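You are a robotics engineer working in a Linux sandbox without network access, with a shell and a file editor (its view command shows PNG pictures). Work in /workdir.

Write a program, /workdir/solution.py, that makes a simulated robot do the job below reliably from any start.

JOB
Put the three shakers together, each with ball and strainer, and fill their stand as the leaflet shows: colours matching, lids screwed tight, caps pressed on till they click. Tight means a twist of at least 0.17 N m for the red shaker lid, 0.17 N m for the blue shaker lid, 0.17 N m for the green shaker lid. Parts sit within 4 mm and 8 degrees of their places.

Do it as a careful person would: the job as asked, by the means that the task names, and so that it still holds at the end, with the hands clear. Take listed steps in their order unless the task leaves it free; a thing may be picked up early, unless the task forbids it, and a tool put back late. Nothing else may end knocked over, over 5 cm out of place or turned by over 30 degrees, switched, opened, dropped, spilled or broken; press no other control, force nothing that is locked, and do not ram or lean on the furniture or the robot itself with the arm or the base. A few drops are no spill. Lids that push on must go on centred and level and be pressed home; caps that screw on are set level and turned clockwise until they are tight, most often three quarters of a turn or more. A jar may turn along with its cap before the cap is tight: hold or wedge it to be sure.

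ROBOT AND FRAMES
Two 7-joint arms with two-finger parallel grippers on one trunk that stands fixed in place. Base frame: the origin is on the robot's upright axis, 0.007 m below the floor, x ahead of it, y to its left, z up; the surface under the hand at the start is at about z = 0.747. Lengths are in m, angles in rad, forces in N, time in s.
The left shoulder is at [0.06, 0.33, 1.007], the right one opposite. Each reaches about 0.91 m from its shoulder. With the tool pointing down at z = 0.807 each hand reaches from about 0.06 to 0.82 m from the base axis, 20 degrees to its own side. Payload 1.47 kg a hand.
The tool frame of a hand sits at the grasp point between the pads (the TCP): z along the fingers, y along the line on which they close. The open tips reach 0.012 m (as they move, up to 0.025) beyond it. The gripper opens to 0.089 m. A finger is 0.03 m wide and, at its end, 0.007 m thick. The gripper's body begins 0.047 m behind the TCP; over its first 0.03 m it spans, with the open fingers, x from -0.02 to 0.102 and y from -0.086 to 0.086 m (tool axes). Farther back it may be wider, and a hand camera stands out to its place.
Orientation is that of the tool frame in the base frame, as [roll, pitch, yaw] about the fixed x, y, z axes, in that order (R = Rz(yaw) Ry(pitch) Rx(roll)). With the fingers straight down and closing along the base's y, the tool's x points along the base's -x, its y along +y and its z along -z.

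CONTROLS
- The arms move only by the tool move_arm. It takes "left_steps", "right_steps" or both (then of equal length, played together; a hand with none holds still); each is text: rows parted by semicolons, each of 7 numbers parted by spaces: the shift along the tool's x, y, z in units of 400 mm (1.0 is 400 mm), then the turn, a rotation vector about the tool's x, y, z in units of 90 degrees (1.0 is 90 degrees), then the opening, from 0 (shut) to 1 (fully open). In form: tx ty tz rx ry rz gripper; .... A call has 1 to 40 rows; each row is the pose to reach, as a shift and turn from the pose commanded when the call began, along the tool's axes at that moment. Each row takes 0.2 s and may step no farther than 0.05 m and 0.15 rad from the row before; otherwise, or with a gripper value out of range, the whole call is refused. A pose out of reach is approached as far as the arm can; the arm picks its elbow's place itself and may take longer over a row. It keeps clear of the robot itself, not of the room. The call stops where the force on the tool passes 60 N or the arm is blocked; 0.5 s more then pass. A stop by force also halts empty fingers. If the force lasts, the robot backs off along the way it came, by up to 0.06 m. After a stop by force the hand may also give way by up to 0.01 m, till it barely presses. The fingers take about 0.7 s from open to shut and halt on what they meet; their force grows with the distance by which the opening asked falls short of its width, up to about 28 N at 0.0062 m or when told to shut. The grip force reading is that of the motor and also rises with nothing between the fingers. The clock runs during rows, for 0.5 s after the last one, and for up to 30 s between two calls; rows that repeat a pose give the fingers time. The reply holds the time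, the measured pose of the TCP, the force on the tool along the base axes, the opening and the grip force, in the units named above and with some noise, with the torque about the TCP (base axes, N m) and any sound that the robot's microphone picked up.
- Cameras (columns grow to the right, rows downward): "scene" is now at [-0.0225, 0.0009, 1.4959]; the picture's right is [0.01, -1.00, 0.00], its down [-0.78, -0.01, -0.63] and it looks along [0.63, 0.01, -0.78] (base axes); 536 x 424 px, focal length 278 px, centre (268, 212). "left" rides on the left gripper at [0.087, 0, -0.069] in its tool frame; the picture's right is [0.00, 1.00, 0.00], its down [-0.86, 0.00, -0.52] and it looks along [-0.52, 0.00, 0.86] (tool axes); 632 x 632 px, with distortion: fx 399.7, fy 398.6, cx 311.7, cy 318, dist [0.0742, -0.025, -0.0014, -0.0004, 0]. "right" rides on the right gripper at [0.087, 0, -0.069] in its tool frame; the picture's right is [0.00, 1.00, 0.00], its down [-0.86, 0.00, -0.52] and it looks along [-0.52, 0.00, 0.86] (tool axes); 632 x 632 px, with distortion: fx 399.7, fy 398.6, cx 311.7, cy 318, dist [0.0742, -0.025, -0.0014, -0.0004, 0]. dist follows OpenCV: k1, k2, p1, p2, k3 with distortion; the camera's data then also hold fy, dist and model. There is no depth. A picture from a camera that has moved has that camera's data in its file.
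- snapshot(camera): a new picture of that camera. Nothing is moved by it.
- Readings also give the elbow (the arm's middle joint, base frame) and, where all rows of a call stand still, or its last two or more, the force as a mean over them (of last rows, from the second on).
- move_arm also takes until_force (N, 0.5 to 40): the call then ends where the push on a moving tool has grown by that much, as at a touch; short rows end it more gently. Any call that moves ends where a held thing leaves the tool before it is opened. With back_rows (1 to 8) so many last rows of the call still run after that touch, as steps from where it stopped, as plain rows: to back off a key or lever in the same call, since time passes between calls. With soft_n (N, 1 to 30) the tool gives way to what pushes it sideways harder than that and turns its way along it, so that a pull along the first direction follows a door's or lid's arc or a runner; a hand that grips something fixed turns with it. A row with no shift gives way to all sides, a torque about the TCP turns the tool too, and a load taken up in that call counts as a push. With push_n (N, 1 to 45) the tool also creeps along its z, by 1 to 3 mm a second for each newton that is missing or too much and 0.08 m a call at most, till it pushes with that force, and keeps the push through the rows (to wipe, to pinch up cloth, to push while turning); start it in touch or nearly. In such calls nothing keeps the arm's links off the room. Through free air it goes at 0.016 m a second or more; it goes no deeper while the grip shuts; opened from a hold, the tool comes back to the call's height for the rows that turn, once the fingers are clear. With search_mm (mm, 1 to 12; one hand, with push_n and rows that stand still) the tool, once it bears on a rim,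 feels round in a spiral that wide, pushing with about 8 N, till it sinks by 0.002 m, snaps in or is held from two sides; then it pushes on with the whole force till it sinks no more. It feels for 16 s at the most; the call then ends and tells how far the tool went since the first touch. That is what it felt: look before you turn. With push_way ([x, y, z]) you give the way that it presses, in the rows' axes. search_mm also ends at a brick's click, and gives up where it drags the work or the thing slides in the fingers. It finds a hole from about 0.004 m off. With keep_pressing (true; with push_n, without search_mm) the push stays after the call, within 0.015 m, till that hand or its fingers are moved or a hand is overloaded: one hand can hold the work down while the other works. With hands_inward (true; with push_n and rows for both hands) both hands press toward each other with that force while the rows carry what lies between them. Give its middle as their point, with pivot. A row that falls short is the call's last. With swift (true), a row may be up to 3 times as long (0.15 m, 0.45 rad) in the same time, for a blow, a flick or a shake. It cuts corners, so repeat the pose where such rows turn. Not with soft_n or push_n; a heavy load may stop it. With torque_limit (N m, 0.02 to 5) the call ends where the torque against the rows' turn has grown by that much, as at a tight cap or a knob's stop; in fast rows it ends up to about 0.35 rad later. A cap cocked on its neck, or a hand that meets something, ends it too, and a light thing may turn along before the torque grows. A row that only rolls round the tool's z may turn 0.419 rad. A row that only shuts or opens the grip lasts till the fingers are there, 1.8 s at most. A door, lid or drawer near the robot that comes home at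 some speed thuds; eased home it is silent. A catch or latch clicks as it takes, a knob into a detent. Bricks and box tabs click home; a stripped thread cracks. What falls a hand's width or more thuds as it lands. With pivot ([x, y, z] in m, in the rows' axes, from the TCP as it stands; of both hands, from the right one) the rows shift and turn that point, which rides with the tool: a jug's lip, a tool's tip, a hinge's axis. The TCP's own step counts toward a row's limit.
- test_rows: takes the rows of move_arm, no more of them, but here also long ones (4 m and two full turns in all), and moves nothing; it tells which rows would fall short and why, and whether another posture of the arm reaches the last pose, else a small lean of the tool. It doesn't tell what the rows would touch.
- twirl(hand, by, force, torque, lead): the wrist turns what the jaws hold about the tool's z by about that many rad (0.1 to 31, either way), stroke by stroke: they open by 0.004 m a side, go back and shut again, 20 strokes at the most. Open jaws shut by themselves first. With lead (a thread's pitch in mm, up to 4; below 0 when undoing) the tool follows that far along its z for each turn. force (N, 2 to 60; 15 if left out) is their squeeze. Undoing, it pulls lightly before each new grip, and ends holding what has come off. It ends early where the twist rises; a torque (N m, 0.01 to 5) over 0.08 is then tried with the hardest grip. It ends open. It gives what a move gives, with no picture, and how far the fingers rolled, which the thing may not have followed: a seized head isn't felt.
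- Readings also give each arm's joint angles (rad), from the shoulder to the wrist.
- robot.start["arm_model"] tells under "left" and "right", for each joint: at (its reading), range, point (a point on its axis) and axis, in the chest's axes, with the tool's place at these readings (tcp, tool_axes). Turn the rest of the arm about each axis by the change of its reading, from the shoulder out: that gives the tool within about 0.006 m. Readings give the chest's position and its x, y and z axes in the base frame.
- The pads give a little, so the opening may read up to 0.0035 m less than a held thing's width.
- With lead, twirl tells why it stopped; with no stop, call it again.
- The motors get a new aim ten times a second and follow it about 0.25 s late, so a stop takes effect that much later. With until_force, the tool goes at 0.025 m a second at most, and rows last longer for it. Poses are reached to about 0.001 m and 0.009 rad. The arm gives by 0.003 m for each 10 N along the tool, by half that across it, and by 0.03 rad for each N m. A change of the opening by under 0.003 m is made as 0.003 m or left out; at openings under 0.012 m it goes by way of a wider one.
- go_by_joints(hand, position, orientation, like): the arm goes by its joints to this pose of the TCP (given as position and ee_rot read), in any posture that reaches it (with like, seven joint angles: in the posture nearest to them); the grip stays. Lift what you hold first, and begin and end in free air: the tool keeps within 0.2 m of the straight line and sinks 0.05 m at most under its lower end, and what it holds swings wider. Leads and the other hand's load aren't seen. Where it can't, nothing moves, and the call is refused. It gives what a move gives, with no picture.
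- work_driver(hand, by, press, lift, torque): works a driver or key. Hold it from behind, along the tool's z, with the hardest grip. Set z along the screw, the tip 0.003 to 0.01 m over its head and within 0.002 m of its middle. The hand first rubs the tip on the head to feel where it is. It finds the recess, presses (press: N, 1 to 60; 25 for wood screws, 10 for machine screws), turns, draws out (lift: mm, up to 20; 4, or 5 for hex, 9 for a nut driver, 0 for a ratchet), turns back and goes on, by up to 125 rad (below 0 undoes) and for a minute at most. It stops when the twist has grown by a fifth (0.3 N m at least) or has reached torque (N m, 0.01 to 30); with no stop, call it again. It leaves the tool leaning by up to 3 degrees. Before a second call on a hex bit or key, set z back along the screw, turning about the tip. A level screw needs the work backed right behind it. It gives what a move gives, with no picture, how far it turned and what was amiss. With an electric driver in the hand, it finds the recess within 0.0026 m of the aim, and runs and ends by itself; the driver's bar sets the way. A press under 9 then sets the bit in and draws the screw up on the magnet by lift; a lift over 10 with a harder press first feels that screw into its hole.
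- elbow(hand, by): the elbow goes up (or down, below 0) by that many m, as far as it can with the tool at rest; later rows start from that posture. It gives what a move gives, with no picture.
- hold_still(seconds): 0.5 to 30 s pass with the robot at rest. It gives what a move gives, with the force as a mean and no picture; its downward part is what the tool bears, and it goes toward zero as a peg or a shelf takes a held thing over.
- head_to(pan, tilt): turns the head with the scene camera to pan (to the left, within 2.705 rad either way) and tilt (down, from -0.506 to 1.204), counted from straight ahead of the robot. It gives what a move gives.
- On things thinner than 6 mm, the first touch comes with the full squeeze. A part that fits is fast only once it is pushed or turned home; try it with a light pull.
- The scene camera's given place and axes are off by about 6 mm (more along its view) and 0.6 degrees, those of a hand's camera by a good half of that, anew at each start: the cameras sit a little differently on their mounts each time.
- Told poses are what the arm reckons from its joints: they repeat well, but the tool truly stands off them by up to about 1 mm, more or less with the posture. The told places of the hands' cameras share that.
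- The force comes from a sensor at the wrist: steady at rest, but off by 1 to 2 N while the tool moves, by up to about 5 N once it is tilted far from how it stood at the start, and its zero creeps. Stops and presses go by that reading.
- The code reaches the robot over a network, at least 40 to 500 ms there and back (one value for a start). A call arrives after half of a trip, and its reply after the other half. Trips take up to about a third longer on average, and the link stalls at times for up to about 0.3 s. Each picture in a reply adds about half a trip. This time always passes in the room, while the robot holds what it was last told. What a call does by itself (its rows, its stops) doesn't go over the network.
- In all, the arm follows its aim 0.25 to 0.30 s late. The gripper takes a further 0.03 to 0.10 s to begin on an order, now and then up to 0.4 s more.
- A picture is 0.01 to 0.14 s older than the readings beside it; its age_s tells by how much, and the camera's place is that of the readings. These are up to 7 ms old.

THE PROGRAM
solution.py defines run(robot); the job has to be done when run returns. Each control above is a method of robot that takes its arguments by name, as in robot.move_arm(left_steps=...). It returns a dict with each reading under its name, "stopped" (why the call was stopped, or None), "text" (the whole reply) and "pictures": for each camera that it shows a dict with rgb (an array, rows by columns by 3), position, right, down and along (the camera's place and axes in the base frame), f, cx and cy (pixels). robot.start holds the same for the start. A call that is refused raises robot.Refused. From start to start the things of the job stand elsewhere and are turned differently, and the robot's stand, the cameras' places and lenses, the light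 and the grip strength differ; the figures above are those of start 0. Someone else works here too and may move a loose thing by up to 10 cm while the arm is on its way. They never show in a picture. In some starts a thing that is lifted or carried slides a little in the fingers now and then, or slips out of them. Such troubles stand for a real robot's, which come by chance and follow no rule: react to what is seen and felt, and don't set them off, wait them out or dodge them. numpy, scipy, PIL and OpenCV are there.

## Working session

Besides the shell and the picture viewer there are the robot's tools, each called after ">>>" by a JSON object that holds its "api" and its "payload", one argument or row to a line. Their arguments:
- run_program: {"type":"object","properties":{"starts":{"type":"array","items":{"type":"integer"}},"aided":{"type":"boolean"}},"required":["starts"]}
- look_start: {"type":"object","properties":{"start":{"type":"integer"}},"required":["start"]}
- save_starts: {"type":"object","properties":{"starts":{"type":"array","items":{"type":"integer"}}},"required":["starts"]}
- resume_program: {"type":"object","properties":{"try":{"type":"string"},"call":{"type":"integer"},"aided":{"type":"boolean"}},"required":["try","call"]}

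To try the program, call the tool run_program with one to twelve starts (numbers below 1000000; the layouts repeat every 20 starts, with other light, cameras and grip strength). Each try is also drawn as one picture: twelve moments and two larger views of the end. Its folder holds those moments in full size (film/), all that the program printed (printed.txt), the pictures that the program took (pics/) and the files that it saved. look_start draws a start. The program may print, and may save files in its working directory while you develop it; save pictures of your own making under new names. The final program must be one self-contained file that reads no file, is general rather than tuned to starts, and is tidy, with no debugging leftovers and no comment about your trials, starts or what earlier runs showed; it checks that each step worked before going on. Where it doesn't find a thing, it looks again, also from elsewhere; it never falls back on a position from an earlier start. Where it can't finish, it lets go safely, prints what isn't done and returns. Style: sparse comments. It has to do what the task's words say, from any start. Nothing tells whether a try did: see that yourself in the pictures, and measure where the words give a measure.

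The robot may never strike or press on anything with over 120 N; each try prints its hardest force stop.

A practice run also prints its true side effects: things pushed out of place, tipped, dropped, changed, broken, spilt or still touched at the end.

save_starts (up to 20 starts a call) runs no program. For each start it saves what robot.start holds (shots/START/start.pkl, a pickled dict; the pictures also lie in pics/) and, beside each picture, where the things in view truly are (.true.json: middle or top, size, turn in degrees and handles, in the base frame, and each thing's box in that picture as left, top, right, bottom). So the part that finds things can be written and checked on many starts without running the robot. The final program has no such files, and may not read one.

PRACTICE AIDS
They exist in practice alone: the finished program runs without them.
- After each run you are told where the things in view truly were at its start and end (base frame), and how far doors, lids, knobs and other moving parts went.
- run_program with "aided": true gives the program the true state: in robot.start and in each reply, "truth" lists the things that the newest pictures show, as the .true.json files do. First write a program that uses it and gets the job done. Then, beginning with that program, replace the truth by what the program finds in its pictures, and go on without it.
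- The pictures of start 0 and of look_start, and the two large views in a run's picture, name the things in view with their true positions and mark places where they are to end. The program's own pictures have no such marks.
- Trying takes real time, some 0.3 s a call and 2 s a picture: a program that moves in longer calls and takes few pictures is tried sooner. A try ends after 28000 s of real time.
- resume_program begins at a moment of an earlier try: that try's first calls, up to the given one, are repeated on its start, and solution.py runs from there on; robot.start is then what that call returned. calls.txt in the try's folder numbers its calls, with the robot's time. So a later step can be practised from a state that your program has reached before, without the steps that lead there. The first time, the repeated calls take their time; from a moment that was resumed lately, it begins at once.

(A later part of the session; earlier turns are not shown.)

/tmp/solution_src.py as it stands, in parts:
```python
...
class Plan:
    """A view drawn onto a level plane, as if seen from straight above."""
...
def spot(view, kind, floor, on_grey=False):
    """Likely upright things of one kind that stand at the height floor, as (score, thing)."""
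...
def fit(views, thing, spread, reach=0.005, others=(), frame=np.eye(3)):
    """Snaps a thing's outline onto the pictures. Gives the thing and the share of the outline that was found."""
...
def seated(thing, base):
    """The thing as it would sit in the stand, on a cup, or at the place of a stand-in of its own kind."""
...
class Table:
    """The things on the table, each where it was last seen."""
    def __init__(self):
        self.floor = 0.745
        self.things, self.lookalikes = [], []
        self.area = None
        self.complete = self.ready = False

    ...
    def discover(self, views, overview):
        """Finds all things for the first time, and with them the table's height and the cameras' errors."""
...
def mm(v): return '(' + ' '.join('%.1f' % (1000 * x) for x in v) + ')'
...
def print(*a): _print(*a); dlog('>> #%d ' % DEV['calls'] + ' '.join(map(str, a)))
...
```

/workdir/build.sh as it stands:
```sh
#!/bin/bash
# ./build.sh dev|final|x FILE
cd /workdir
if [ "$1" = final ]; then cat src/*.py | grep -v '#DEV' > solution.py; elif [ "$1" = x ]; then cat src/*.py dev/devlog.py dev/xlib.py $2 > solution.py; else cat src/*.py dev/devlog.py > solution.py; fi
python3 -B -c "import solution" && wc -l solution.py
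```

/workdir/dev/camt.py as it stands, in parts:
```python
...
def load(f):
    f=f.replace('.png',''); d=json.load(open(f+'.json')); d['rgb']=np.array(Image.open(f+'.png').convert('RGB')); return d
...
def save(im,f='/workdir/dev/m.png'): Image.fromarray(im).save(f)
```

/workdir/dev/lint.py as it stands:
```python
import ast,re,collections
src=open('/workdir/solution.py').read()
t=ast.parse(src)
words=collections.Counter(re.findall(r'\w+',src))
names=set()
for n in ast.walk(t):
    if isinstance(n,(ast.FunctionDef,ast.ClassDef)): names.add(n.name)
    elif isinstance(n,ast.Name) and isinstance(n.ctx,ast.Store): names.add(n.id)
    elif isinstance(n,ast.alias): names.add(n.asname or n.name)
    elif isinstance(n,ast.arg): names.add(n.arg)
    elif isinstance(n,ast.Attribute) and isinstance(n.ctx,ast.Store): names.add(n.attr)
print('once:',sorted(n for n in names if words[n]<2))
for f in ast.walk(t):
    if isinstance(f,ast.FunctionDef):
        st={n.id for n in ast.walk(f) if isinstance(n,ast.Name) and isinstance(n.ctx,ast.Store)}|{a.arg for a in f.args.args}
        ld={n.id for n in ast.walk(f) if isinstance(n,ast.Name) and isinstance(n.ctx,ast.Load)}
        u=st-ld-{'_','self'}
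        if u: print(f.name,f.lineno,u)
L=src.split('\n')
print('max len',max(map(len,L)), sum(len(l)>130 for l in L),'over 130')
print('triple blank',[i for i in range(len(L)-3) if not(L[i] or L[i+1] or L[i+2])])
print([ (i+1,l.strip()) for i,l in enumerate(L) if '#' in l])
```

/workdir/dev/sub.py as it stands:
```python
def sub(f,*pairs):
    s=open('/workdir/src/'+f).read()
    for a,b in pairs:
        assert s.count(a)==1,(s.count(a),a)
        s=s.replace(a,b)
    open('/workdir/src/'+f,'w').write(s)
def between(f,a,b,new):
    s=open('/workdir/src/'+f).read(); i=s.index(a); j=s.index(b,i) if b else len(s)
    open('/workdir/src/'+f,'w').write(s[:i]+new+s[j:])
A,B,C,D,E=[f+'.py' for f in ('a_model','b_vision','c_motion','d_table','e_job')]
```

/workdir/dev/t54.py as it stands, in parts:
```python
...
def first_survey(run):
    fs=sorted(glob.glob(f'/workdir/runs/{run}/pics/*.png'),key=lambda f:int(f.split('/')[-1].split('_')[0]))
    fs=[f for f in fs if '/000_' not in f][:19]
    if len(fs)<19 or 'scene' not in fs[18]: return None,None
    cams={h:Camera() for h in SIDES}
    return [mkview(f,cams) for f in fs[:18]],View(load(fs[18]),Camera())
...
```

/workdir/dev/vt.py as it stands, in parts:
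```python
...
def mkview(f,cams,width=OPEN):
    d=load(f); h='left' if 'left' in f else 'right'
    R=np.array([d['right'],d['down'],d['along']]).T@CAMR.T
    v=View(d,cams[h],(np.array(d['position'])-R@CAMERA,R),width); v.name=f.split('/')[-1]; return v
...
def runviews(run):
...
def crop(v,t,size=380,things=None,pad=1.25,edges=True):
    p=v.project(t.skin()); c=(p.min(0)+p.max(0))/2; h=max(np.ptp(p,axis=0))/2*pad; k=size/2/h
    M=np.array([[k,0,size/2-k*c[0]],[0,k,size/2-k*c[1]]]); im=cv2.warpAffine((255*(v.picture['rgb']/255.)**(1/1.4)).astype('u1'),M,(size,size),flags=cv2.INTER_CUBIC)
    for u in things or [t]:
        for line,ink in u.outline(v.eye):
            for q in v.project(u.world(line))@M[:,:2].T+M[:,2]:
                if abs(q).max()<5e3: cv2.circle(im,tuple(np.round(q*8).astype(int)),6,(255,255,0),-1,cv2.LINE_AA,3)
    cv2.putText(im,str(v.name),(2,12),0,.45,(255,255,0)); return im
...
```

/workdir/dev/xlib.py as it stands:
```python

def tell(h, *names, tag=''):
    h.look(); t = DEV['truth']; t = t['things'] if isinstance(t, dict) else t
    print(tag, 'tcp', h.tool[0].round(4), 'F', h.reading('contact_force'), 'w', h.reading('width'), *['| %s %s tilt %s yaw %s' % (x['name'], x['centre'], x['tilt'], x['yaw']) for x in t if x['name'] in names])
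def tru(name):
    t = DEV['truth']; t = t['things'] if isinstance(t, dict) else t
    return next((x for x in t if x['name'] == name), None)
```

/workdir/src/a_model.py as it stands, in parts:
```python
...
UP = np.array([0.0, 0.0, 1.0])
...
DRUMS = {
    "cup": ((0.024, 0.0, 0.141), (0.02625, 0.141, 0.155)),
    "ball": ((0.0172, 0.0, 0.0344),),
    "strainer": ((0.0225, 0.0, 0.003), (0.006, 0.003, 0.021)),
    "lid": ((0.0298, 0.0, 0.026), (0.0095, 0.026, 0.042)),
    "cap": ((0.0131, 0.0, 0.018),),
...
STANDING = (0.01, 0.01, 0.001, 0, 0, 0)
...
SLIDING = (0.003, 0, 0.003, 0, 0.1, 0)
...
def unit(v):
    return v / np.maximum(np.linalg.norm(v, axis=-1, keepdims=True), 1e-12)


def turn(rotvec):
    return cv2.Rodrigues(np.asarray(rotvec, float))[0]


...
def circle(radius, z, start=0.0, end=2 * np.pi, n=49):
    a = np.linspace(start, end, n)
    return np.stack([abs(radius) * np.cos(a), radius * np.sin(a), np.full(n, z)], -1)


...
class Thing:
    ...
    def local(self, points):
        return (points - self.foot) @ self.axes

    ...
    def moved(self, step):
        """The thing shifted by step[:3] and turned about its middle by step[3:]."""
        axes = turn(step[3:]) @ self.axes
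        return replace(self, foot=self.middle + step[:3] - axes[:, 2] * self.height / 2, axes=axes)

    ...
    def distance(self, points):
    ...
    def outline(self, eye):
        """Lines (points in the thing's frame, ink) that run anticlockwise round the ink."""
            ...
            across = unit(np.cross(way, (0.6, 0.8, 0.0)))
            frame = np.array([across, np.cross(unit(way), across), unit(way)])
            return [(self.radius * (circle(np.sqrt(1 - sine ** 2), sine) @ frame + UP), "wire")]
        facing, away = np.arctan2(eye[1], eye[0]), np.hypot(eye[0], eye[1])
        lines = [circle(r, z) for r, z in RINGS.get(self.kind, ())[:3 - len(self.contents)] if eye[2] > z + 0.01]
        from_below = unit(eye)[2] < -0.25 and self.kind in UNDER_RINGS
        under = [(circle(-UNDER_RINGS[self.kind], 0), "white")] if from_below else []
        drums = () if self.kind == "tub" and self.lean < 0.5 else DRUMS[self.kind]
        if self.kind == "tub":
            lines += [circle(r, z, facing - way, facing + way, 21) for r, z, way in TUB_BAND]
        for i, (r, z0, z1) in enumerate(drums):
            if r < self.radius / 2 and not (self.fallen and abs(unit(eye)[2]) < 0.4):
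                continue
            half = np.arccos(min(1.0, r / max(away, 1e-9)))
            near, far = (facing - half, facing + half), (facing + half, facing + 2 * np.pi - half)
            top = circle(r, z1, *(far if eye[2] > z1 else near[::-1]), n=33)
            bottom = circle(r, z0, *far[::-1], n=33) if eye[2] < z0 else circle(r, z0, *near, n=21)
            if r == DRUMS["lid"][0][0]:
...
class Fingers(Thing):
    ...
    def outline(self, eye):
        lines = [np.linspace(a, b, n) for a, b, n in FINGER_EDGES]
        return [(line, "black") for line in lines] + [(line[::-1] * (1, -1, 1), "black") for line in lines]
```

View /workdir/dev/a.png

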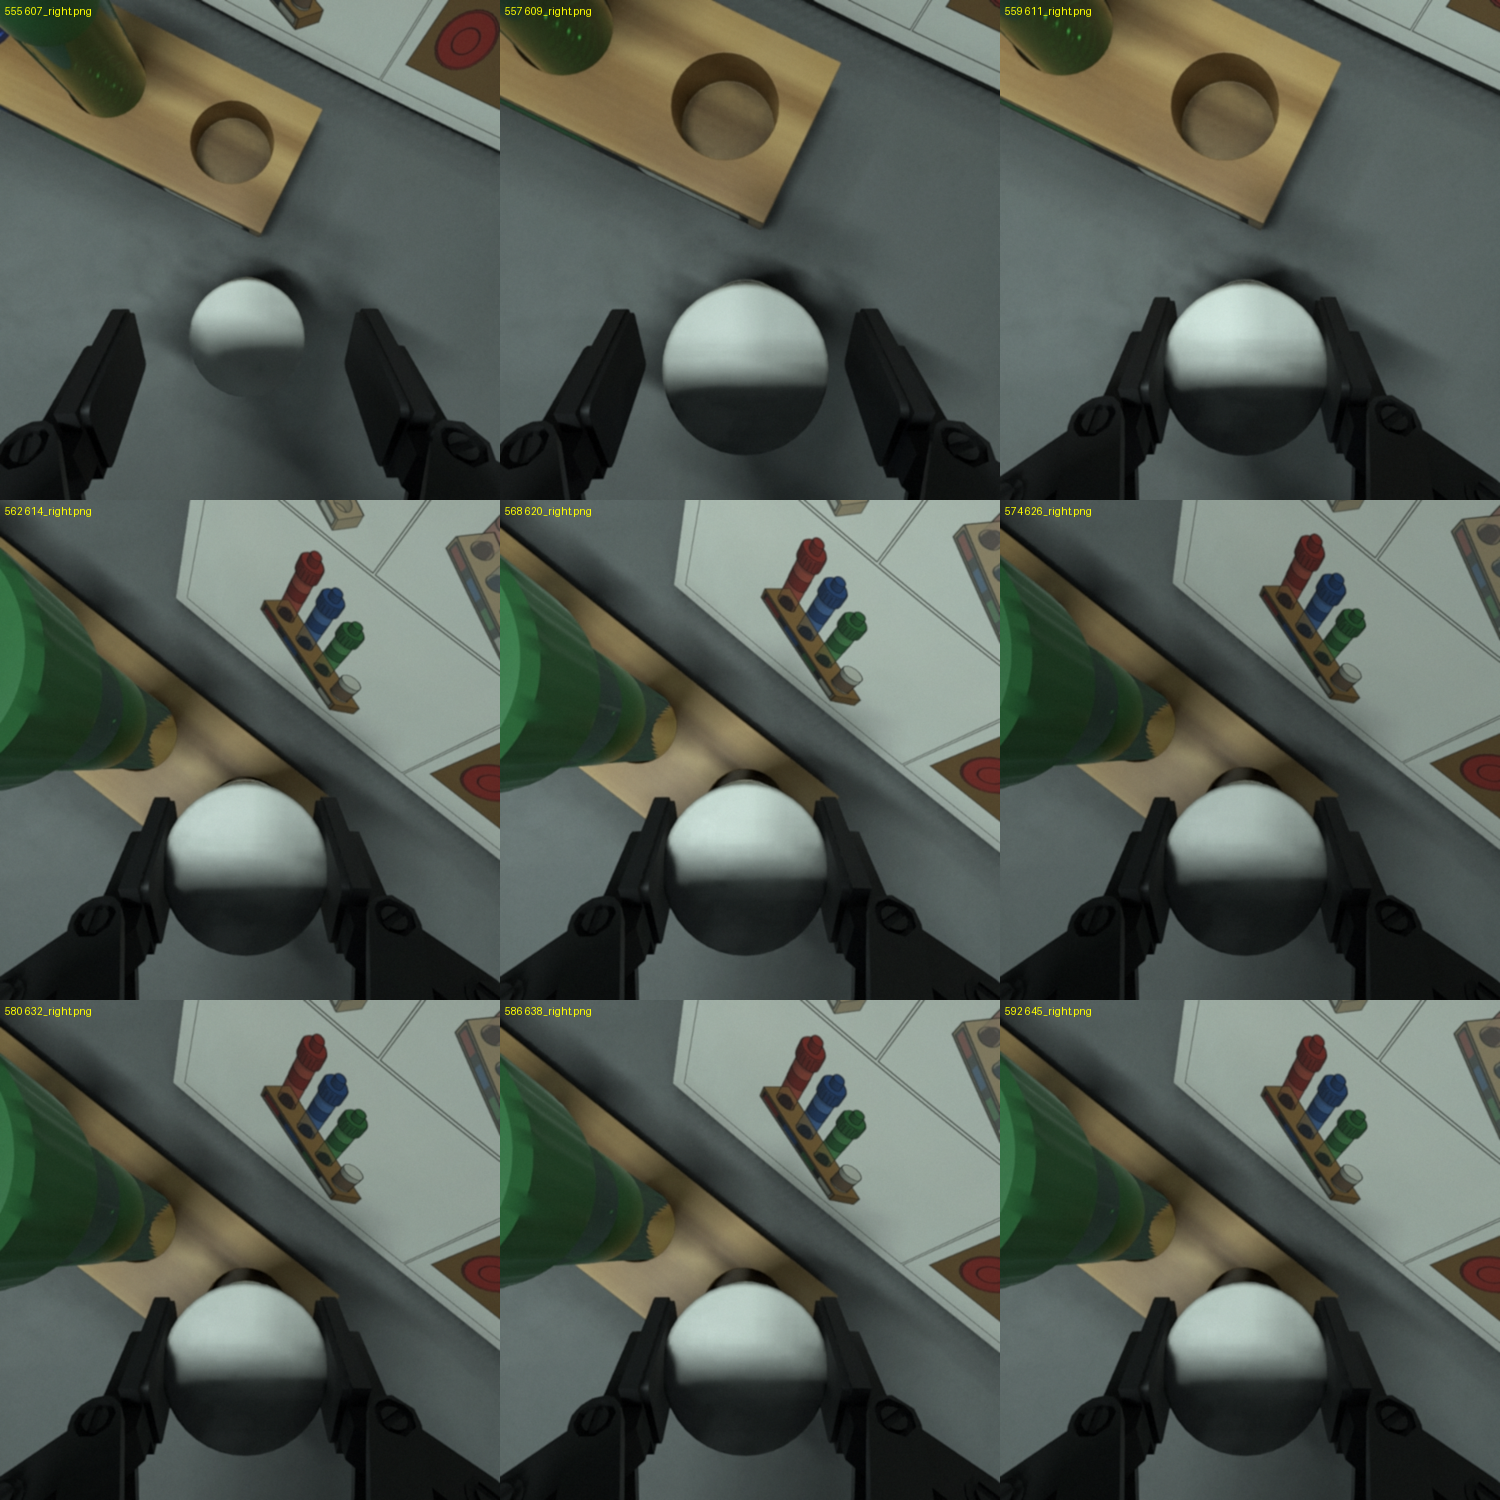

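View /workdir/dev/b.png

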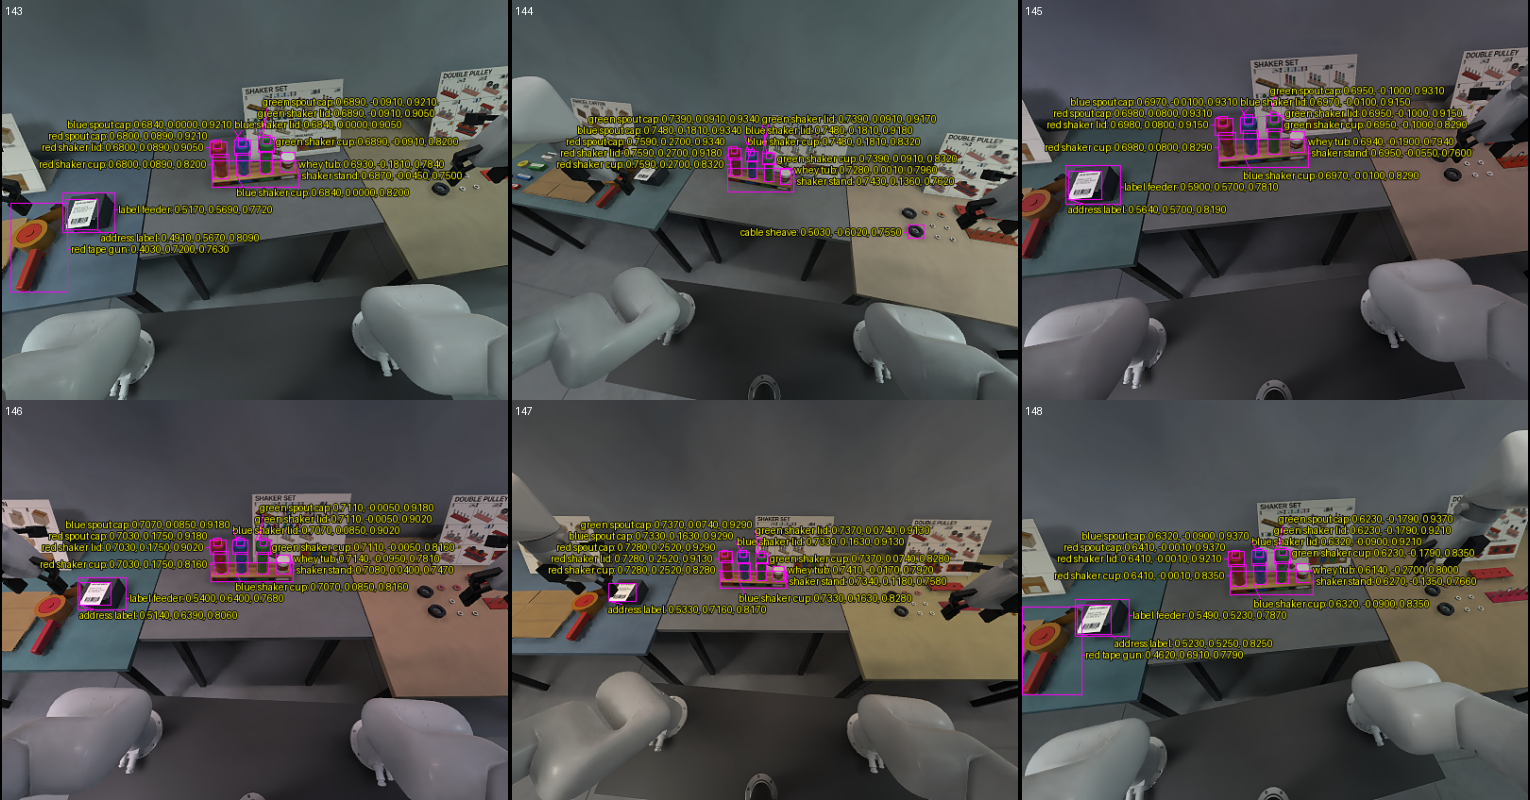

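```bash
cd /workdir; cat dev/t54.py | head -60; python3 - <<'E'
import json,numpy as np
np.set_printoptions(precision=4,suppress=True)
for n in (607,609,611,614,620,626,632,638,645):
    d=json.load(open(f'runs/052_start161/pics/{n}_right.json'))
    print(n,np.array(d['position']),np.array(d['along']), np.arccos(-d['along'][2]).round(3))
E
```

```text
from vt import *
def first_survey(run):
    fs=sorted(glob.glob(f'/workdir/runs/{run}/pics/*.png'),key=lambda f:int(f.split('/')[-1].split('_')[0]))
    fs=[f for f in fs if '/000_' not in f][:19]
    if len(fs)<19 or 'scene' not in fs[18]: return None,None
    cams={h:Camera() for h in SIDES}
    return [mkview(f,cams) for f in fs[:18]],View(load(fs[18]),Camera())
if __name__=='__main__':
    V,S=first_survey('051_start141'); T=Table()
    with suppress(Trouble): T.discover(V,S)
    print([t.foot.round(3) for t in T.get('ball')],'look',[t.foot.round(3) for t in T.lookalikes])
    for g in (True,False):
        H=[(v.name,h) for v in V for h in spot(v,'ball',T.floor,g)]
        for s,t in agree(V,[h for _,h in H],[t for t in T.things if t.kind!='ball'])[:6]:
            print(g,round(s,2),t.foot.round(3),[(n[:5],round(h[0],2)) for n,h in H if gap(h[1].foot,t.foot)<.012])
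    rows=[]
    for t in [Thing('ball','wire',np.array([.598,-.615,T.floor])),Thing('ball','wire',np.array([.405,.518,T.floor]))]:
        near=sorted([v for v in V if shows(v,t,())],key=lambda v:gap(v.eye,t.foot))[:5]
        rows.append(hcat([crop(v,t,260,pad=4) for v in (near*5)[:5]]))
        print([round(float(np.median(Plan(v,T.floor,t.foot,.05).share('tint'))),2) for v in near])
    save(vcat(rows),'m.png')
607 [0.6255 0.0162 0.9783] [ 0.0492  0.0295 -0.9983] 0.058
609 [0.6265 0.0154 0.9333] [ 0.0495  0.0292 -0.9983] 0.058
611 [0.6265 0.0155 0.933 ] [ 0.0501  0.0297 -0.9983] 0.058
614 [0.7159 0.0887 0.9847] [ 0.0383  0.0369 -0.9986] 0.053
620 [0.7193 0.0915 0.9846] [ 0.0033  0.0054 -1.    ] 0.0
626 [0.7194 0.0899 0.984 ] [ 0.001   0.0077 -1.    ] 0.0
632 [0.7192 0.0911 0.9833] [ 0.0022  0.0047 -1.    ] 0.0
638 [0.7194 0.0901 0.984 ] [ 0.0045  0.0063 -1.    ] 0.0
645 [0.7189 0.0907 0.9839] [ 0.0032  0.0047 -1.    ] 0.0
```

```bash
cd /workdir; python3 - <<'E'
from PIL import Image, ImageDraw
im=Image.new('RGB',(1500,1000))
for i,n in enumerate((609,611,614,620,626,645)):
    p=Image.open(f'runs/052_start161/pics/{n}_right.png').crop((185,330,435,580)).resize((500,500),Image.BICUBIC)
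    d=ImageDraw.Draw(p); d.text((5,5),str(n),fill='yellow')
    for y in range(0,500,50): d.line((245,y,255,y),fill='red')
    im.paste(p,(i%3*500,i//3*500))
im.save('dev/a.png')
E
cat dev/vt.py | head -70
```

```text
import sys, glob, json, time
src=''.join(open(f).read() for f in sorted(glob.glob('/workdir/src/*.py'))+['/workdir/dev/devlog.py']); open('/tmp/solution_src.py','w').write(src)
exec(compile(src,'/tmp/solution_src.py','exec'))
from camt import load, hcat, vcat, save
KN={'shaker stand':('stand','wood'),'whisk ball':('ball','wire'),'strainer':('strainer','white'),'whey tub':('tub','white')}
def from_truth(t):
    n=t['name']
    if n in KN: k,c=KN[n]
    elif n.split()[0] in COLOURS and n.split()[-1] in DRUMS: c,k=n.split()[0],n.split()[-1]
    else: return None
    return Thing(k,c,np.array([*t['centre'][:2],t['foot_top_z'][0]]),turn(UP*np.radians(t['yaw'])) if k=='stand' else np.eye(3))
CAMR=np.array([[0,1,0],[-0.8555,0,-0.5178],[-0.5178,0,0.8555]]).T
def mkview(f,cams,width=OPEN):
    d=load(f); h='left' if 'left' in f else 'right'
    R=np.array([d['right'],d['down'],d['along']]).T@CAMR.T
    v=View(d,cams[h],(np.array(d['position'])-R@CAMERA,R),width); v.name=f.split('/')[-1]; return v
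def survey(s):
    l=json.load(open(f'/workdir/data/sv{s}/log.json')); T={}
    for k,v in l.items():
        if k=='err': continue
        for t in (v['things'] if isinstance(v,dict) else v): T[(t['name'],tuple(t['centre']))]=t
    truth=[x for x in map(from_truth,T.values()) if x]
    cams={h:Camera() for h in SIDES}
    fs=[f for f in sorted(glob.glob(f'/workdir/data/sv{s}/*.png')) if 'scene' not in f and '000_' not in f]
    if s==28: fs=[f for f in fs if 'left' in f]
    return [mkview(f,cams) for f in fs],truth,cams
def draw(v,things,scale=1,gain=1.3):
    im=(255*(v.picture['rgb']/255.)**(1/gain)).astype('u1').copy(); im[v.clear<0.5]=im[v.clear<0.5]//2+np.array([50,0,50],'u1')
    im=cv2.resize(im,None,fx=scale,fy=scale,interpolation=cv2.INTER_AREA if scale<1 else cv2.INTER_CUBIC)
    for t in things:
        for line,ink in t.outline(v.eye):
            cv2.polylines(im,[np.round(((v.project(t.world(line))+.5)*scale-.5)*8).astype('i4')],False,(255,255,0),1,cv2.LINE_AA,3)
    return im
def calibrated(s):
    import pickle,os
    views,truth,cams=survey(s); f=f'/workdir/data/sv{s}/cams.pkl'
    balance_colours(views,.745)
    if not os.path.exists(f):
        calibrate(views,[replace(t) for t in truth]); pickle.dump({h:c.mount for h,c in cams.items()},open(f,'wb'))
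    for h,m in pickle.load(open(f,'rb')).items(): cams[h].mount=m
    for v in views: v.clear=v.finger_mask()
    return views,truth,cams
print=_print
def runviews(run):
    import pickle
    d=glob.glob(f'/workdir/runs/{run}')[0]; D=pickle.load(open(d+'/dev.pkl','rb')); cams={}
    for h,c in D['cams'].items(): cams[h]=Camera(); vars(cams[h]).update(c)
    class L(dict):
        def __missing__(s,k):
            r=s.meta[k]; v=View(load(s.files[k]),cams[r['hand']],r['tool'],r['width']); v.meta=r; v.name=k
            v.things=[Thing(**t) for t in r['things']]; v.fits=[(a,Thing(**t)) for a,t in r['fits']]; s[k]=v; return v
    l=L(); l.meta={r['call']:r for r in D['views']}; l.files=dict(zip([r['call'] for r in D['views']],[f for f in sorted(glob.glob(d+'/pics/*t.png'),key=lambda f:int(f.split('/')[-1].split('_')[0]))][-len(D['views']):])); l.cams=cams; l.area=D['area']; return l
def crop(v,t,size=380,things=None,pad=1.25,edges=True):
    p=v.project(t.skin()); c=(p.min(0)+p.max(0))/2; h=max(np.ptp(p,axis=0))/2*pad; k=size/2/h
    M=np.array([[k,0,size/2-k*c[0]],[0,k,size/2-k*c[1]]]); im=cv2.warpAffine((255*(v.picture['rgb']/255.)**(1/1.4)).astype('u1'),M,(size,size),flags=cv2.INTER_CUBIC)
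    for u in things or [t]:
        for line,ink in u.outline(v.eye):
            for q in v.project(u.world(line))@M[:,:2].T+M[:,2]:
                if abs(q).max()<5e3: cv2.circle(im,tuple(np.round(q*8).astype(int)),6,(255,255,0),-1,cv2.LINE_AA,3)
    cv2.putText(im,str(v.name),(2,12),0,.45,(255,255,0)); return im
def grid(ims,n,f='/workdir/dev/m.png'): save(vcat([hcat(ims[i:i+n]) for i in range(0,len(ims),n)]),f)
def true_things(meta):
    t=meta['truth'] or []; t=t['things'] if isinstance(t,dict) else t
    return t
def true_of(v,thing):
    key={'shaker':'lid','capped shaker':'lid','loose shaker':'lid'}.get(thing.kind,thing.kind); mid=thing.at(.163) if 'shaker' in thing.kind else thing.middle
    c=[x for x in true_things(v.meta) if x['name'].endswith(key) and (thing.colour not in COLOURS or x['name'].startswith(thing.colour))]
    if not c: return None,None
    x=min(c,key=lambda x:np.linalg.norm(x['centre']-mid)); return mid-x['centre'],x
def crope(v,t,size=470,pad=1.15,ink=None,others=(),reach=.001):
```

View /workdir/dev/a.png

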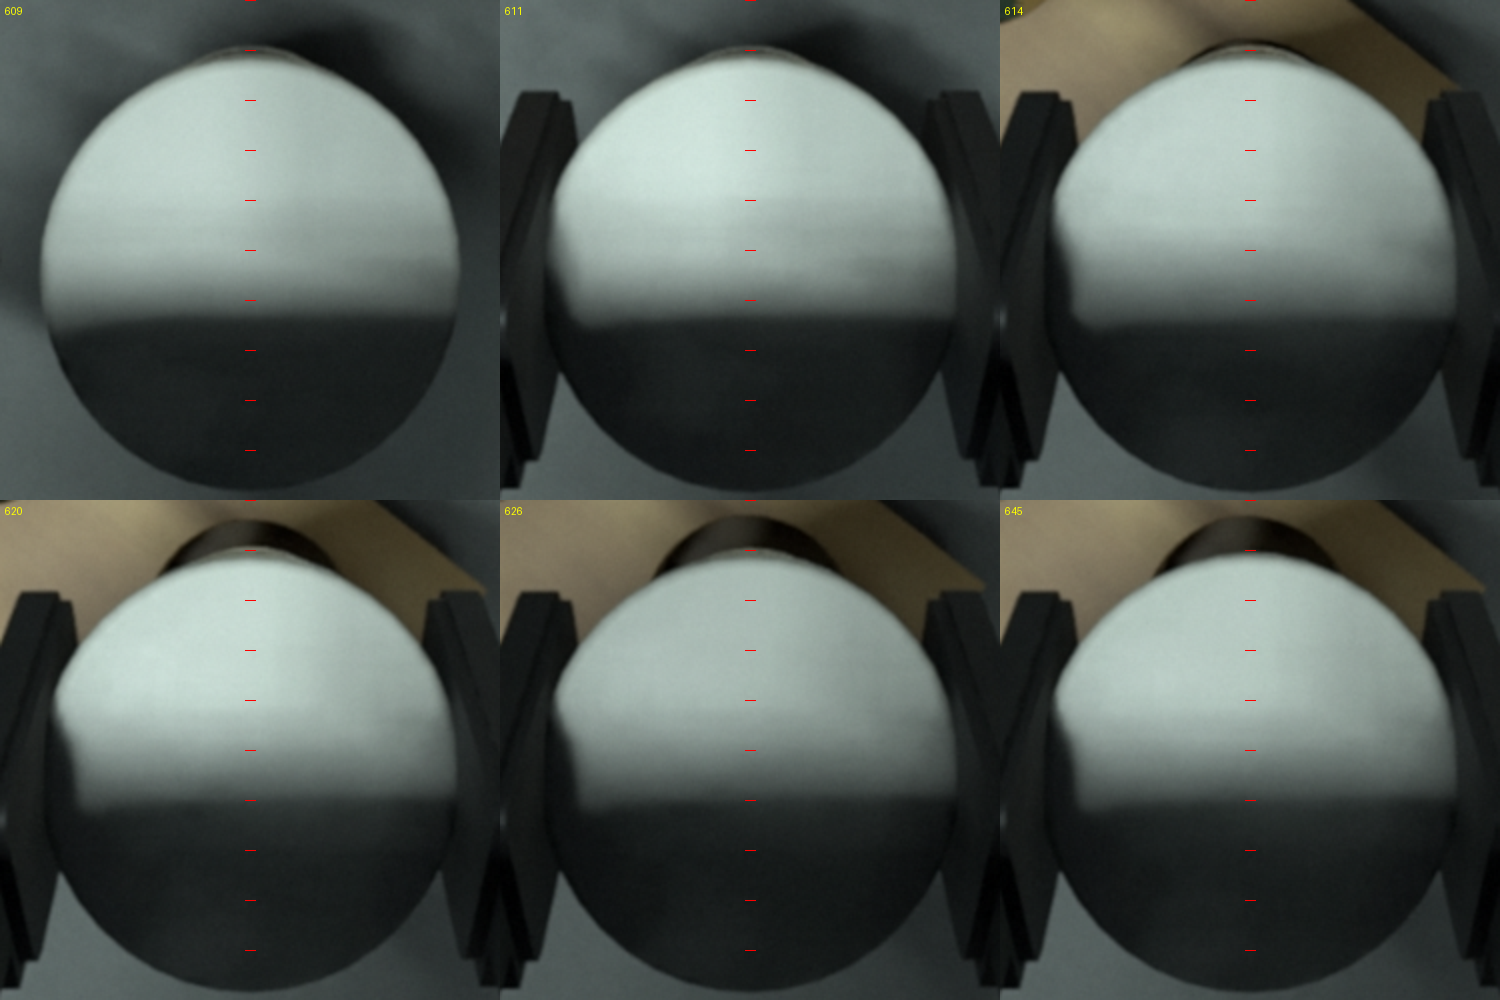

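```bash
cd /workdir/dev; cat devlog.py | head -90; sed -n 1,40p t11.py; ls ../runs/*/dev.pkl | wc -l
```

```text
# ---- development aids
import pickle, time, traceback
DEV = dict(views=[], truth=None, job=None, out=None, lines=[], calls=0)
def dlog(s):
    DEV['lines'].append(s)
    if DEV['job']:
        with open('log.txt', 'a') as f: f.write(s + '\n')
def flat(t): return dict(vars(t), contents=(1,) * len(t.contents))
def mm(v): return '(' + ' '.join('%.1f' % (1000 * x) for x in v) + ')'
def dev_true(thing):
    t = DEV['truth'] or []
    t = t['things'] if isinstance(t, dict) else t
    key = {'shaker': 'cup', 'capped shaker': 'cup', 'loose shaker': 'cup'}.get(thing.kind, thing.kind)
    mid = thing.at(0.0775) if key == 'cup' else thing.middle
    c = [x for x in t if x['name'].endswith(key) and (thing.colour not in COLOURS or x['name'].startswith(thing.colour))]
    if not c: return ''
    x = min(c, key=lambda x: np.linalg.norm(x['centre'] - mid))
    return ' err%s tt%s' % (mm(mid - x['centre']), x['tilt'])
def dev_seen(views, thing, seen, share):
    LOG.append((thing, share, seen))
    if len(views) == 1:
        dlog('   #%d seen %s d%s lean%.1f q%.2f%s' % (DEV['calls'], thing, mm(seen.foot - thing.foot), np.degrees(seen.lean), share, dev_true(seen)))
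        DEV['views'][-1]['fits'].append(('seen', flat(thing)))
    elif share < 0.6 or gap(seen.foot, thing.foot) > 0.003:
        dlog('   #%d stock %s d%s q%.2f' % (DEV['calls'], thing, mm(seen.foot - thing.foot), share))
def dev_held(hand, thing, seen, share, tag='   held'):
    A = turn(UP * hand.pose.yaw)
    dlog('%s #%d %s d%s lean%.1f q%.2f%s' % (tag, DEV['calls'], thing, mm((seen.foot - thing.foot) @ A), np.degrees(seen.lean), share, dev_true(seen)))
    DEV['views'][-1]['fits'].append((tag.strip(), flat(thing)))
def dev_say(hand, s, force=False):
    dlog('%s |#%d %.0fs%s%s' % (s, DEV['calls'], hand.link.reply['time_s'], ' F%s T%s' % (hand.reading('contact_force').round(0).tolist(), hand.reading('torque').round(2).tolist()) if force else '', hand.heard))
class Spy:
    def __init__(s, robot): s.robot = robot
    def __getattr__(s, k):
        f = getattr(s.robot, k)
        if k in ('start', 'Refused'): return f
        def g(**kw):
            r = f(**kw); DEV['calls'] += 1
            hp = [l for l in r['text'].split('\n') if l.startswith('hardest press')]
            if hp and hp != DEV.get('hp'): DEV['hp'] = hp; print('PRESS', hp[0][-6:])
            if k == 'snapshot':
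                DEV['truth'] = r.get('truth'); j = DEV['job']; h = {h.name: h for h in j.hands}.get(kw['camera'])
                if h: DEV['views'].append(dict(call=DEV['calls'], hand=h.name, tool=h.tool, width=float(h.reading('width')), truth=r.get('truth'), fits=[], things=[flat(t) for t in j.table.things if t], floor=j.table.floor))
            elif 'heard' in r['text'] or (r['stopped'] and not ({'until_force', 'torque_limit'} & set(kw))) or 'out of reach' in r['text'] or 'blocked' in r['text']:
                dlog('   ! #%d %s' % (DEV['calls'], [l[:150] for l in r['text'].split('\n') if not l.startswith(('left_', 'right_', 'time_s', 'chest', 'head ', 'left joints', 'right joints', 'truth', 'stops so', 'hardest press', 'strokes', 'fingers rolled'))]))
            return r
        return g
def dev_start(job): DEV['job'] = job
_run, _print = run, print
def print(*a): _print(*a); dlog('>> #%d ' % DEV['calls'] + ' '.join(map(str, a)))
def run(robot):
    t0 = time.process_time()
    try: _run(Spy(robot))
    except Exception as e:
        dlog(traceback.format_exc()); _print('CRASH', repr(e))
    j = DEV['job']; dlog('cpu %.0f' % (time.process_time() - t0))
    pickle.dump(dict(views=DEV['views'], area=j.table.area, cams={h.name: vars(h.camera) for h in j.hands}), open('dev.pkl', 'wb'))
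def dev_found(thing, rated, roughly):
    if roughly or not DEV['job'] or DEV['job'].table.area is None: return
    rated = sorted(rated, key=lambda h: -h[0]); b = rated[0][1] if rated else None
    alt = [r for r in rated if r[1].axes[:, 2] @ b.axes[:, 2] < .9 or gap(r[1].foot, b.foot) > .05][:1]
    dlog('   #%d found %s ' % (DEV['calls'], thing) + ' | '.join('%.2f %s l%.2f y%.1f' % (s, t.middle.round(3), t.lean, np.arctan2(t.axes[1, 2], t.axes[0, 2])) for s, t in rated[:1] + alt))
from vt import *
ims=[]
for d in sorted(glob.glob('../runs/'+sys.argv[1])):
    R=runviews(d.split('/')[-1]); ks=sorted(R.meta); out=[]; ref=None
    for k0,k in zip(ks[17:],ks[18:]):
        tags=[f[0] for f in R.meta[k]['fits']]
        if 'held' not in tags: continue
        v=R[k]; t=v.fits[0][1]
        if t.kind not in sys.argv[2:]: continue
        if 'held' not in [f[0] for f in R.meta[k0]['fits']]:
            v0=R[k0]; t0=v0.fits[0][1]
            if t0.kind=='cup': t0.contents=(1,1) if not any(u.kind=='ball' for u in v.things) else ()
            t0,q0=fit([v0],t0,(.01,.01,.001,0,0,0),.003); p,A=v0.tool; ref=replace(t0,foot=(t0.foot-p)@A,axes=A.T@t0.axes)
        p,A=v.tool; t=replace(ref,foot=p+A@ref.foot,axes=A@ref.axes)
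        s,q=fit([v],t,SLIDING,.006,frame=A); e,x=true_of(v,s); e0,_=true_of(v,t); a=A[:,1]; B=np.array([[-a[1],a[0],0],a,UP]).T
        if e is None: continue
        print(d[-2:],k,t.kind,'t%.1f'%np.arccos(-A[2,2]),'y %.1f'%(1000*(ref.at(GRIPS[t.kind][1]))[1]),'prior',mm(e0@B),'fit',mm(e@B),'dfoot',mm((s.foot-t.foot)@B),'lean %.1f'%np.degrees(s.lean),x['tilt'],'q%.2f'%q)
        if np.linalg.norm(e0)>.0025 or np.linalg.norm(e)>.0025: ims.append(crope(v,s,315))
grid(ims[:18],6)
103
```

```bash
cd /workdir/dev; cat > t63.py <<'E'
from vt import *
rows=[]
for d in sorted(glob.glob('../runs/0[345]*/dev.pkl')):
    run=d.split('/')[-2]
    if run[:3] not in ('034','042','043','045','050'): continue
    R=runviews(run); first=True; prev=-99
    for k in sorted(R.meta):
        f=[f for f in R.meta[k]['fits'] if f[0]=='held' and f[1]['kind']=='tub']
        if not f: continue
        v=R[k]; t=Thing(**f[0][1]); p,A=v.tool
        out=[]
        for sp in (SLIDING,(0.003,0,0.003,0,0.0,0)):
            fits=[fit([v],t.moved(np.append(-UP*s,np.zeros(3))),sp,.006,frame=A) for s in (0,.008,.016,.024)]
            s,q=max(fits,key=lambda r:r[1]+.18*(r is fits[0]))
            a=A[:,1]; B=np.array([[-a[1],a[0],0],a,UP]).T
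            out.append('d%s lean%.1f q%.2f'%(mm((s.foot-t.foot)@B),np.degrees(s.lean),q))
        e=t.local(v.eye)
        rows.append((round(float(np.arctan2(A[2,0],-A[2,2])),1),run,k,'RETRY' if k-prev<9 else '','away %.3f'%np.hypot(*e[:2]),*out)); prev=k
for r in sorted(rows): print(*r)
E
OMP_NUM_THREADS=1 python3 t63.py
```

```text
-0.2 045_start119 556  away 0.100 d(-1.7 -0.0 -0.5) lean1.0 q0.88 d(0.1 -0.0 -0.0) lean0.2 q0.65
0.0 042_start113 213  away 0.089 d(0.5 0.0 1.5) lean0.5 q0.70 d(0.1 0.0 0.0) lean0.0 q0.70
0.0 042_start115 573  away 0.091 d(-0.5 0.0 0.3) lean0.3 q0.82 d(-0.1 0.0 0.4) lean0.1 q0.82
0.0 050_start133 213  away 0.082 d(-1.1 0.0 -4.3) lean1.4 q0.66 d(-0.7 0.0 -0.7) lean0.1 q0.61
0.0 050_start135 99  away 0.083 d(-0.2 0.0 -0.3) lean0.3 q0.88 d(0.3 0.0 -0.2) lean0.1 q0.88
-0.0 050_start135 614  away 0.083 d(-0.2 0.0 0.2) lean0.3 q0.83 d(-0.0 0.0 0.2) lean0.1 q0.80
0.2 034_start109 197  away 0.067 d(0.6 -0.0 -0.1) lean0.8 q0.81 d(0.2 -0.0 -0.1) lean0.3 q0.84
0.2 043_start101 268  away 0.072 d(0.0 0.0 0.2) lean0.2 q0.82 d(0.1 0.0 0.2) lean0.2 q0.82
0.2 050_start129 376  away 0.068 d(0.6 -0.0 -0.2) lean0.4 q0.85 d(0.1 -0.0 -0.4) lean0.2 q0.78
0.4 034_start105 547  away 0.052 d(0.4 -0.0 -2.3) lean0.7 q0.65 d(0.6 -0.0 1.1) lean0.3 q0.64
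0.4 034_start106 703  away 0.052 d(0.2 -0.0 -0.6) lean0.6 q0.72 d(-0.4 -0.0 0.8) lean0.2 q0.72
0.4 034_start107 523  away 0.052 d(0.7 0.0 0.3) lean0.4 q0.74 d(0.4 0.0 0.3) lean0.2 q0.74
0.4 034_start109 576  away 0.050 d(0.8 -0.0 -0.2) lean0.7 q0.80 d(0.3 -0.0 -0.2) lean0.2 q0.80
0.4 034_start110 657  away 0.049 d(0.5 0.0 2.6) lean0.3 q0.74 d(0.4 0.0 2.6) lean0.3 q0.72
0.4 042_start111 611  away 0.051 d(0.6 0.0 0.2) lean0.4 q0.87 d(0.1 0.0 0.1) lean0.3 q0.87
0.4 042_start112 531  away 0.052 d(0.5 -0.0 0.1) lean0.4 q0.82 d(0.4 -0.0 0.1) lean0.4 q0.82
0.4 042_start113 537  away 0.052 d(0.7 0.0 0.4) lean0.6 q0.85 d(-0.0 -0.0 0.2) lean0.0 q0.84
0.4 042_start114 578  away 0.051 d(0.3 0.0 -1.7) lean1.0 q0.81 d(-0.4 0.0 -1.4) lean0.5 q0.80
0.4 042_start118 645  away 0.049 d(0.4 -0.0 0.6) lean0.1 q0.91 d(-0.0 -0.0 0.5) lean0.3 q0.90
0.4 043_start100 532  away 0.051 d(0.6 -0.0 -0.2) lean0.6 q0.90 d(-0.2 -0.0 -0.4) lean0.2 q0.89
0.4 043_start102 509  away 0.053 d(0.7 0.0 -0.1) lean0.6 q0.82 d(-0.1 0.0 -0.3) lean0.2 q0.82
0.4 043_start108 543  away 0.055 d(0.7 -0.0 0.3) lean0.5 q0.75 d(0.2 -0.0 0.4) lean0.3 q0.75
0.4 043_start116 525  away 0.053 d(0.2 -0.0 -0.2) lean0.4 q0.75 d(-0.1 -0.0 0.5) lean0.1 q0.76
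0.4 043_start117 554  away 0.048 d(0.4 0.0 -0.1) lean0.5 q0.74 d(0.3 0.0 0.6) lean0.3 q0.74
0.4 045_start125 584  away 0.054 d(0.4 0.0 -0.6) lean0.5 q0.75 d(0.2 0.0 1.2) lean0.1 q0.75
0.4 045_start126 894  away 0.046 d(0.1 0.0 0.2) lean0.3 q0.84 d(-0.6 0.0 -0.0) lean0.4 q0.81
0.4 045_start127 629  away 0.048 d(0.4 0.0 0.2) lean0.3 q0.87 d(-0.5 0.0 0.1) lean0.4 q0.80
0.4 045_start128 515  away 0.050 d(0.5 -0.0 0.4) lean0.5 q0.91 d(-0.0 -0.0 0.3) lean0.1 q0.90
0.4 050_start129 757  away 0.050 d(-0.0 0.0 0.2) lean0.3 q0.88 d(-0.3 0.0 0.2) lean0.1 q0.90
0.4 050_start130 501  away 0.052 d(0.1 0.0 0.4) lean0.4 q0.88 d(-0.4 0.0 0.3) lean0.2 q0.88
0.4 050_start131 519  away 0.048 d(0.6 0.0 0.5) lean1.0 q0.78 d(-0.2 0.0 0.4) lean0.6 q0.77
0.4 050_start132 595  away 0.053 d(0.7 0.0 0.1) lean0.5 q0.84 d(0.1 0.0 -0.0) lean0.2 q0.84
0.4 050_start133 532  away 0.051 d(0.2 0.0 0.5) lean0.4 q0.88 d(-0.3 0.0 0.4) lean0.1 q0.88
0.4 050_start138 572  away 0.055 d(0.3 -0.0 -0.0) lean0.3 q0.87 d(0.1 -0.0 -0.0) lean0.1 q0.87
0.8 043_start101 615  away 0.002 d(-0.6 0.0 -1.7) lean0.8 q0.60 d(0.4 0.0 -1.7) lean0.1 q0.60
```

```bash
cd /workdir/dev; cat > t64.py <<'E'
import vt
from t54 import *
V,S=first_survey('052_start161'); T=Table()
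with suppress(Trouble): T.discover(V,S)
print('complete',T.complete)
cams={'left':V[0].camera,'right':V[-1].camera}
def v_(n,w): return mkview(f'/workdir/runs/052_start161/pics/{n}_right.png',cams,w)
band=vt.TUB_BAND
for b in (band,()):
    vt.TUB_BAND=b
    v=v_(607,.078); t=max(spot(v,'tub',T.floor),key=lambda h:h[0])[1]
    for n,w in((607,.078),(609,.078),(611,.054)):
        t,q=fit([v_(n,w)],t,STANDING,.004); print(n,t.foot.round(4),round(q,2))
    p,A=v_(611,.054).tool; ref=replace(t,foot=(t.foot-p)@A,axes=A.T@t.axes)
    for n in (614,620,626,645):
        v=v_(n,.054); p,A=v.tool; t=replace(ref,foot=p+A@ref.foot,axes=A@ref.axes)
        fits=[fit([v],t.moved(np.append(-UP*s,np.zeros(3))),SLIDING,.006,frame=A) for s in (0,.008,.016,.024)]
        s,q=max(fits,key=lambda r:r[1]+.18*(r is fits[0]))
        a=A[:,1]; B=np.array([[-a[1],a[0],0],a,UP]).T
        print(n,'d',mm((s.foot-t.foot)@B),'lean %.1f->%.1f'%(np.degrees(t.lean),np.degrees(s.lean)),round(q,2),'to seat',mm((t.foot-seated(t,T.stand).foot)@B))
E
OMP_NUM_THREADS=1 python3 t64.py
```

```text
complete TrueTraceback (most recent call last):
  File "/workdir/dev/t64.py", line 11, in <module>
    v=v_(607,.078); t=max(spot(v,'tub',T.floor),key=lambda h:h[0])[1]
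                      ~~~^^^^^^^^^^^^^^^^^^^^^^^^^^^^^^^^^^^^^^^^^
ValueError: max() iterable argument is empty
```

```bash
cd /workdir/dev; python3 - <<'E'
s=open('t64.py').read()
s=s.replace("t=max(spot(v,'tub',T.floor),key=lambda h:h[0])[1]","P=Plan(v,T.floor+.084,v.eye,.1); i=np.linalg.norm(P.pixels-(312,427),axis=2).argmin(); t=Thing('tub','white',P.points.reshape(-1,3)[i]-UP*.084)")
open('t64.py','w').write(s)
E
OMP_NUM_THREADS=1 python3 t64.py
```

```text
complete True
607 [ 6.002e-01 -3.000e-04  7.480e-01] 0.54
609 [ 6.006e-01 -5.000e-04  7.476e-01] 0.47
611 [ 6.007e-01 -2.000e-04  7.479e-01] 0.42
614 d (4.3 0.0 -0.7) lean 0.2->2.7 0.54 to seat (0.3 0.7 43.2)
620 d (4.8 -0.0 -0.4) lean 3.0->0.3 0.43 to seat (-4.0 0.7 44.8)
626 d (0.5 -0.0 -2.2) lean 3.0->2.6 0.5 to seat (-5.1 1.1 44.2)
645 d (-1.6 0.0 -0.9) lean 3.0->4.3 0.61 to seat (-5.0 1.2 44.1)
607 [ 6.002e-01 -3.000e-04  7.477e-01] 0.56
609 [ 6.006e-01 -4.000e-04  7.474e-01] 0.56
611 [ 6.007e-01 -2.000e-04  7.475e-01] 0.43
614 d (0.9 0.0 -1.3) lean 0.2->0.3 0.5 to seat (0.3 0.7 42.9)
620 d (1.7 -0.0 -1.1) lean 3.0->1.8 0.47 to seat (-4.0 0.7 44.5)
626 d (2.2 -0.0 -1.7) lean 3.0->1.4 0.5 to seat (-5.1 1.1 43.9)
645 d (-1.6 0.0 -2.0) lean 3.0->4.2 0.53 to seat (-5.0 1.2 43.8)
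```

```bash
cd /workdir/dev; cat > e64.py <<'E'
from sub import *
sub(A,('''        if self.kind == "tub":
            lines += [circle(r, z, facing''','''        if self.kind == "tub" and away > 1.5 * self.radius:
            lines += [circle(r, z, facing'''))
E
python3 e64.py; OMP_NUM_THREADS=1 python3 t64.py | head -8; OMP_NUM_THREADS=1 python3 - <<'E'
from vt import *
# the outline of a tub must never be empty, however it is seen
rng=np.random.default_rng(0); bad=Counter()
for kind in DRUMS:
  for n in range(3 if kind=='cup' else 1):
    for _ in range(4000):
        t=Thing(kind,'white',np.zeros(3),turn(unit(rng.normal(size=3))*rng.choice([0,.2,.45,1.5,3.1])),contents=(1,)*n)
        eye=rng.normal(size=3)*rng.choice([.02,.1,.3]); eye[2]=abs(eye[2])+rng.choice([0,.1,.2])
        if t.distance(eye)>0.0 and not t.outline(eye): bad[kind]+=1; ex=(t.lean,t.local(eye))
print(bad, ex if bad else '')
E
```

```text
complete True
607 [ 6.002e-01 -3.000e-04  7.477e-01] 0.56
609 [ 6.006e-01 -4.000e-04  7.474e-01] 0.56
611 [ 6.007e-01 -2.000e-04  7.475e-01] 0.43
614 d (0.9 0.0 -1.3) lean 0.2->0.3 0.5 to seat (0.3 0.7 42.9)
620 d (1.7 -0.0 -1.1) lean 3.0->1.8 0.47 to seat (-4.0 0.7 44.5)
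626 d (2.2 -0.0 -1.7) lean 3.0->1.4 0.5 to seat (-5.1 1.1 43.9)
645 d (-1.6 0.0 -2.0) lean 3.0->4.2 0.53 to seat (-5.0 1.2 43.8)
Counter({'tub': 87, 'cup': 34, 'loose shaker': 25, 'capped shaker': 23, 'shaker': 15, 'cap': 6, 'lid': 4, 'strainer': 1}) (np.float64(0.24413544090061473), array([-0.02494243, -0.00037077,  0.11000935]))
```

```bash
cd /workdir; ./build.sh final; python3 dev/lint.py | sed -n 4,5p; diff solution.py dev/final_052.py; cp solution.py dev/final_053.py
```

```text
1806 solution.py
max len 120 0 over 130
triple blank []
282c282
<         if self.kind == "tub" and away > 1.5 * self.radius:
---
>         if self.kind == "tub":
```

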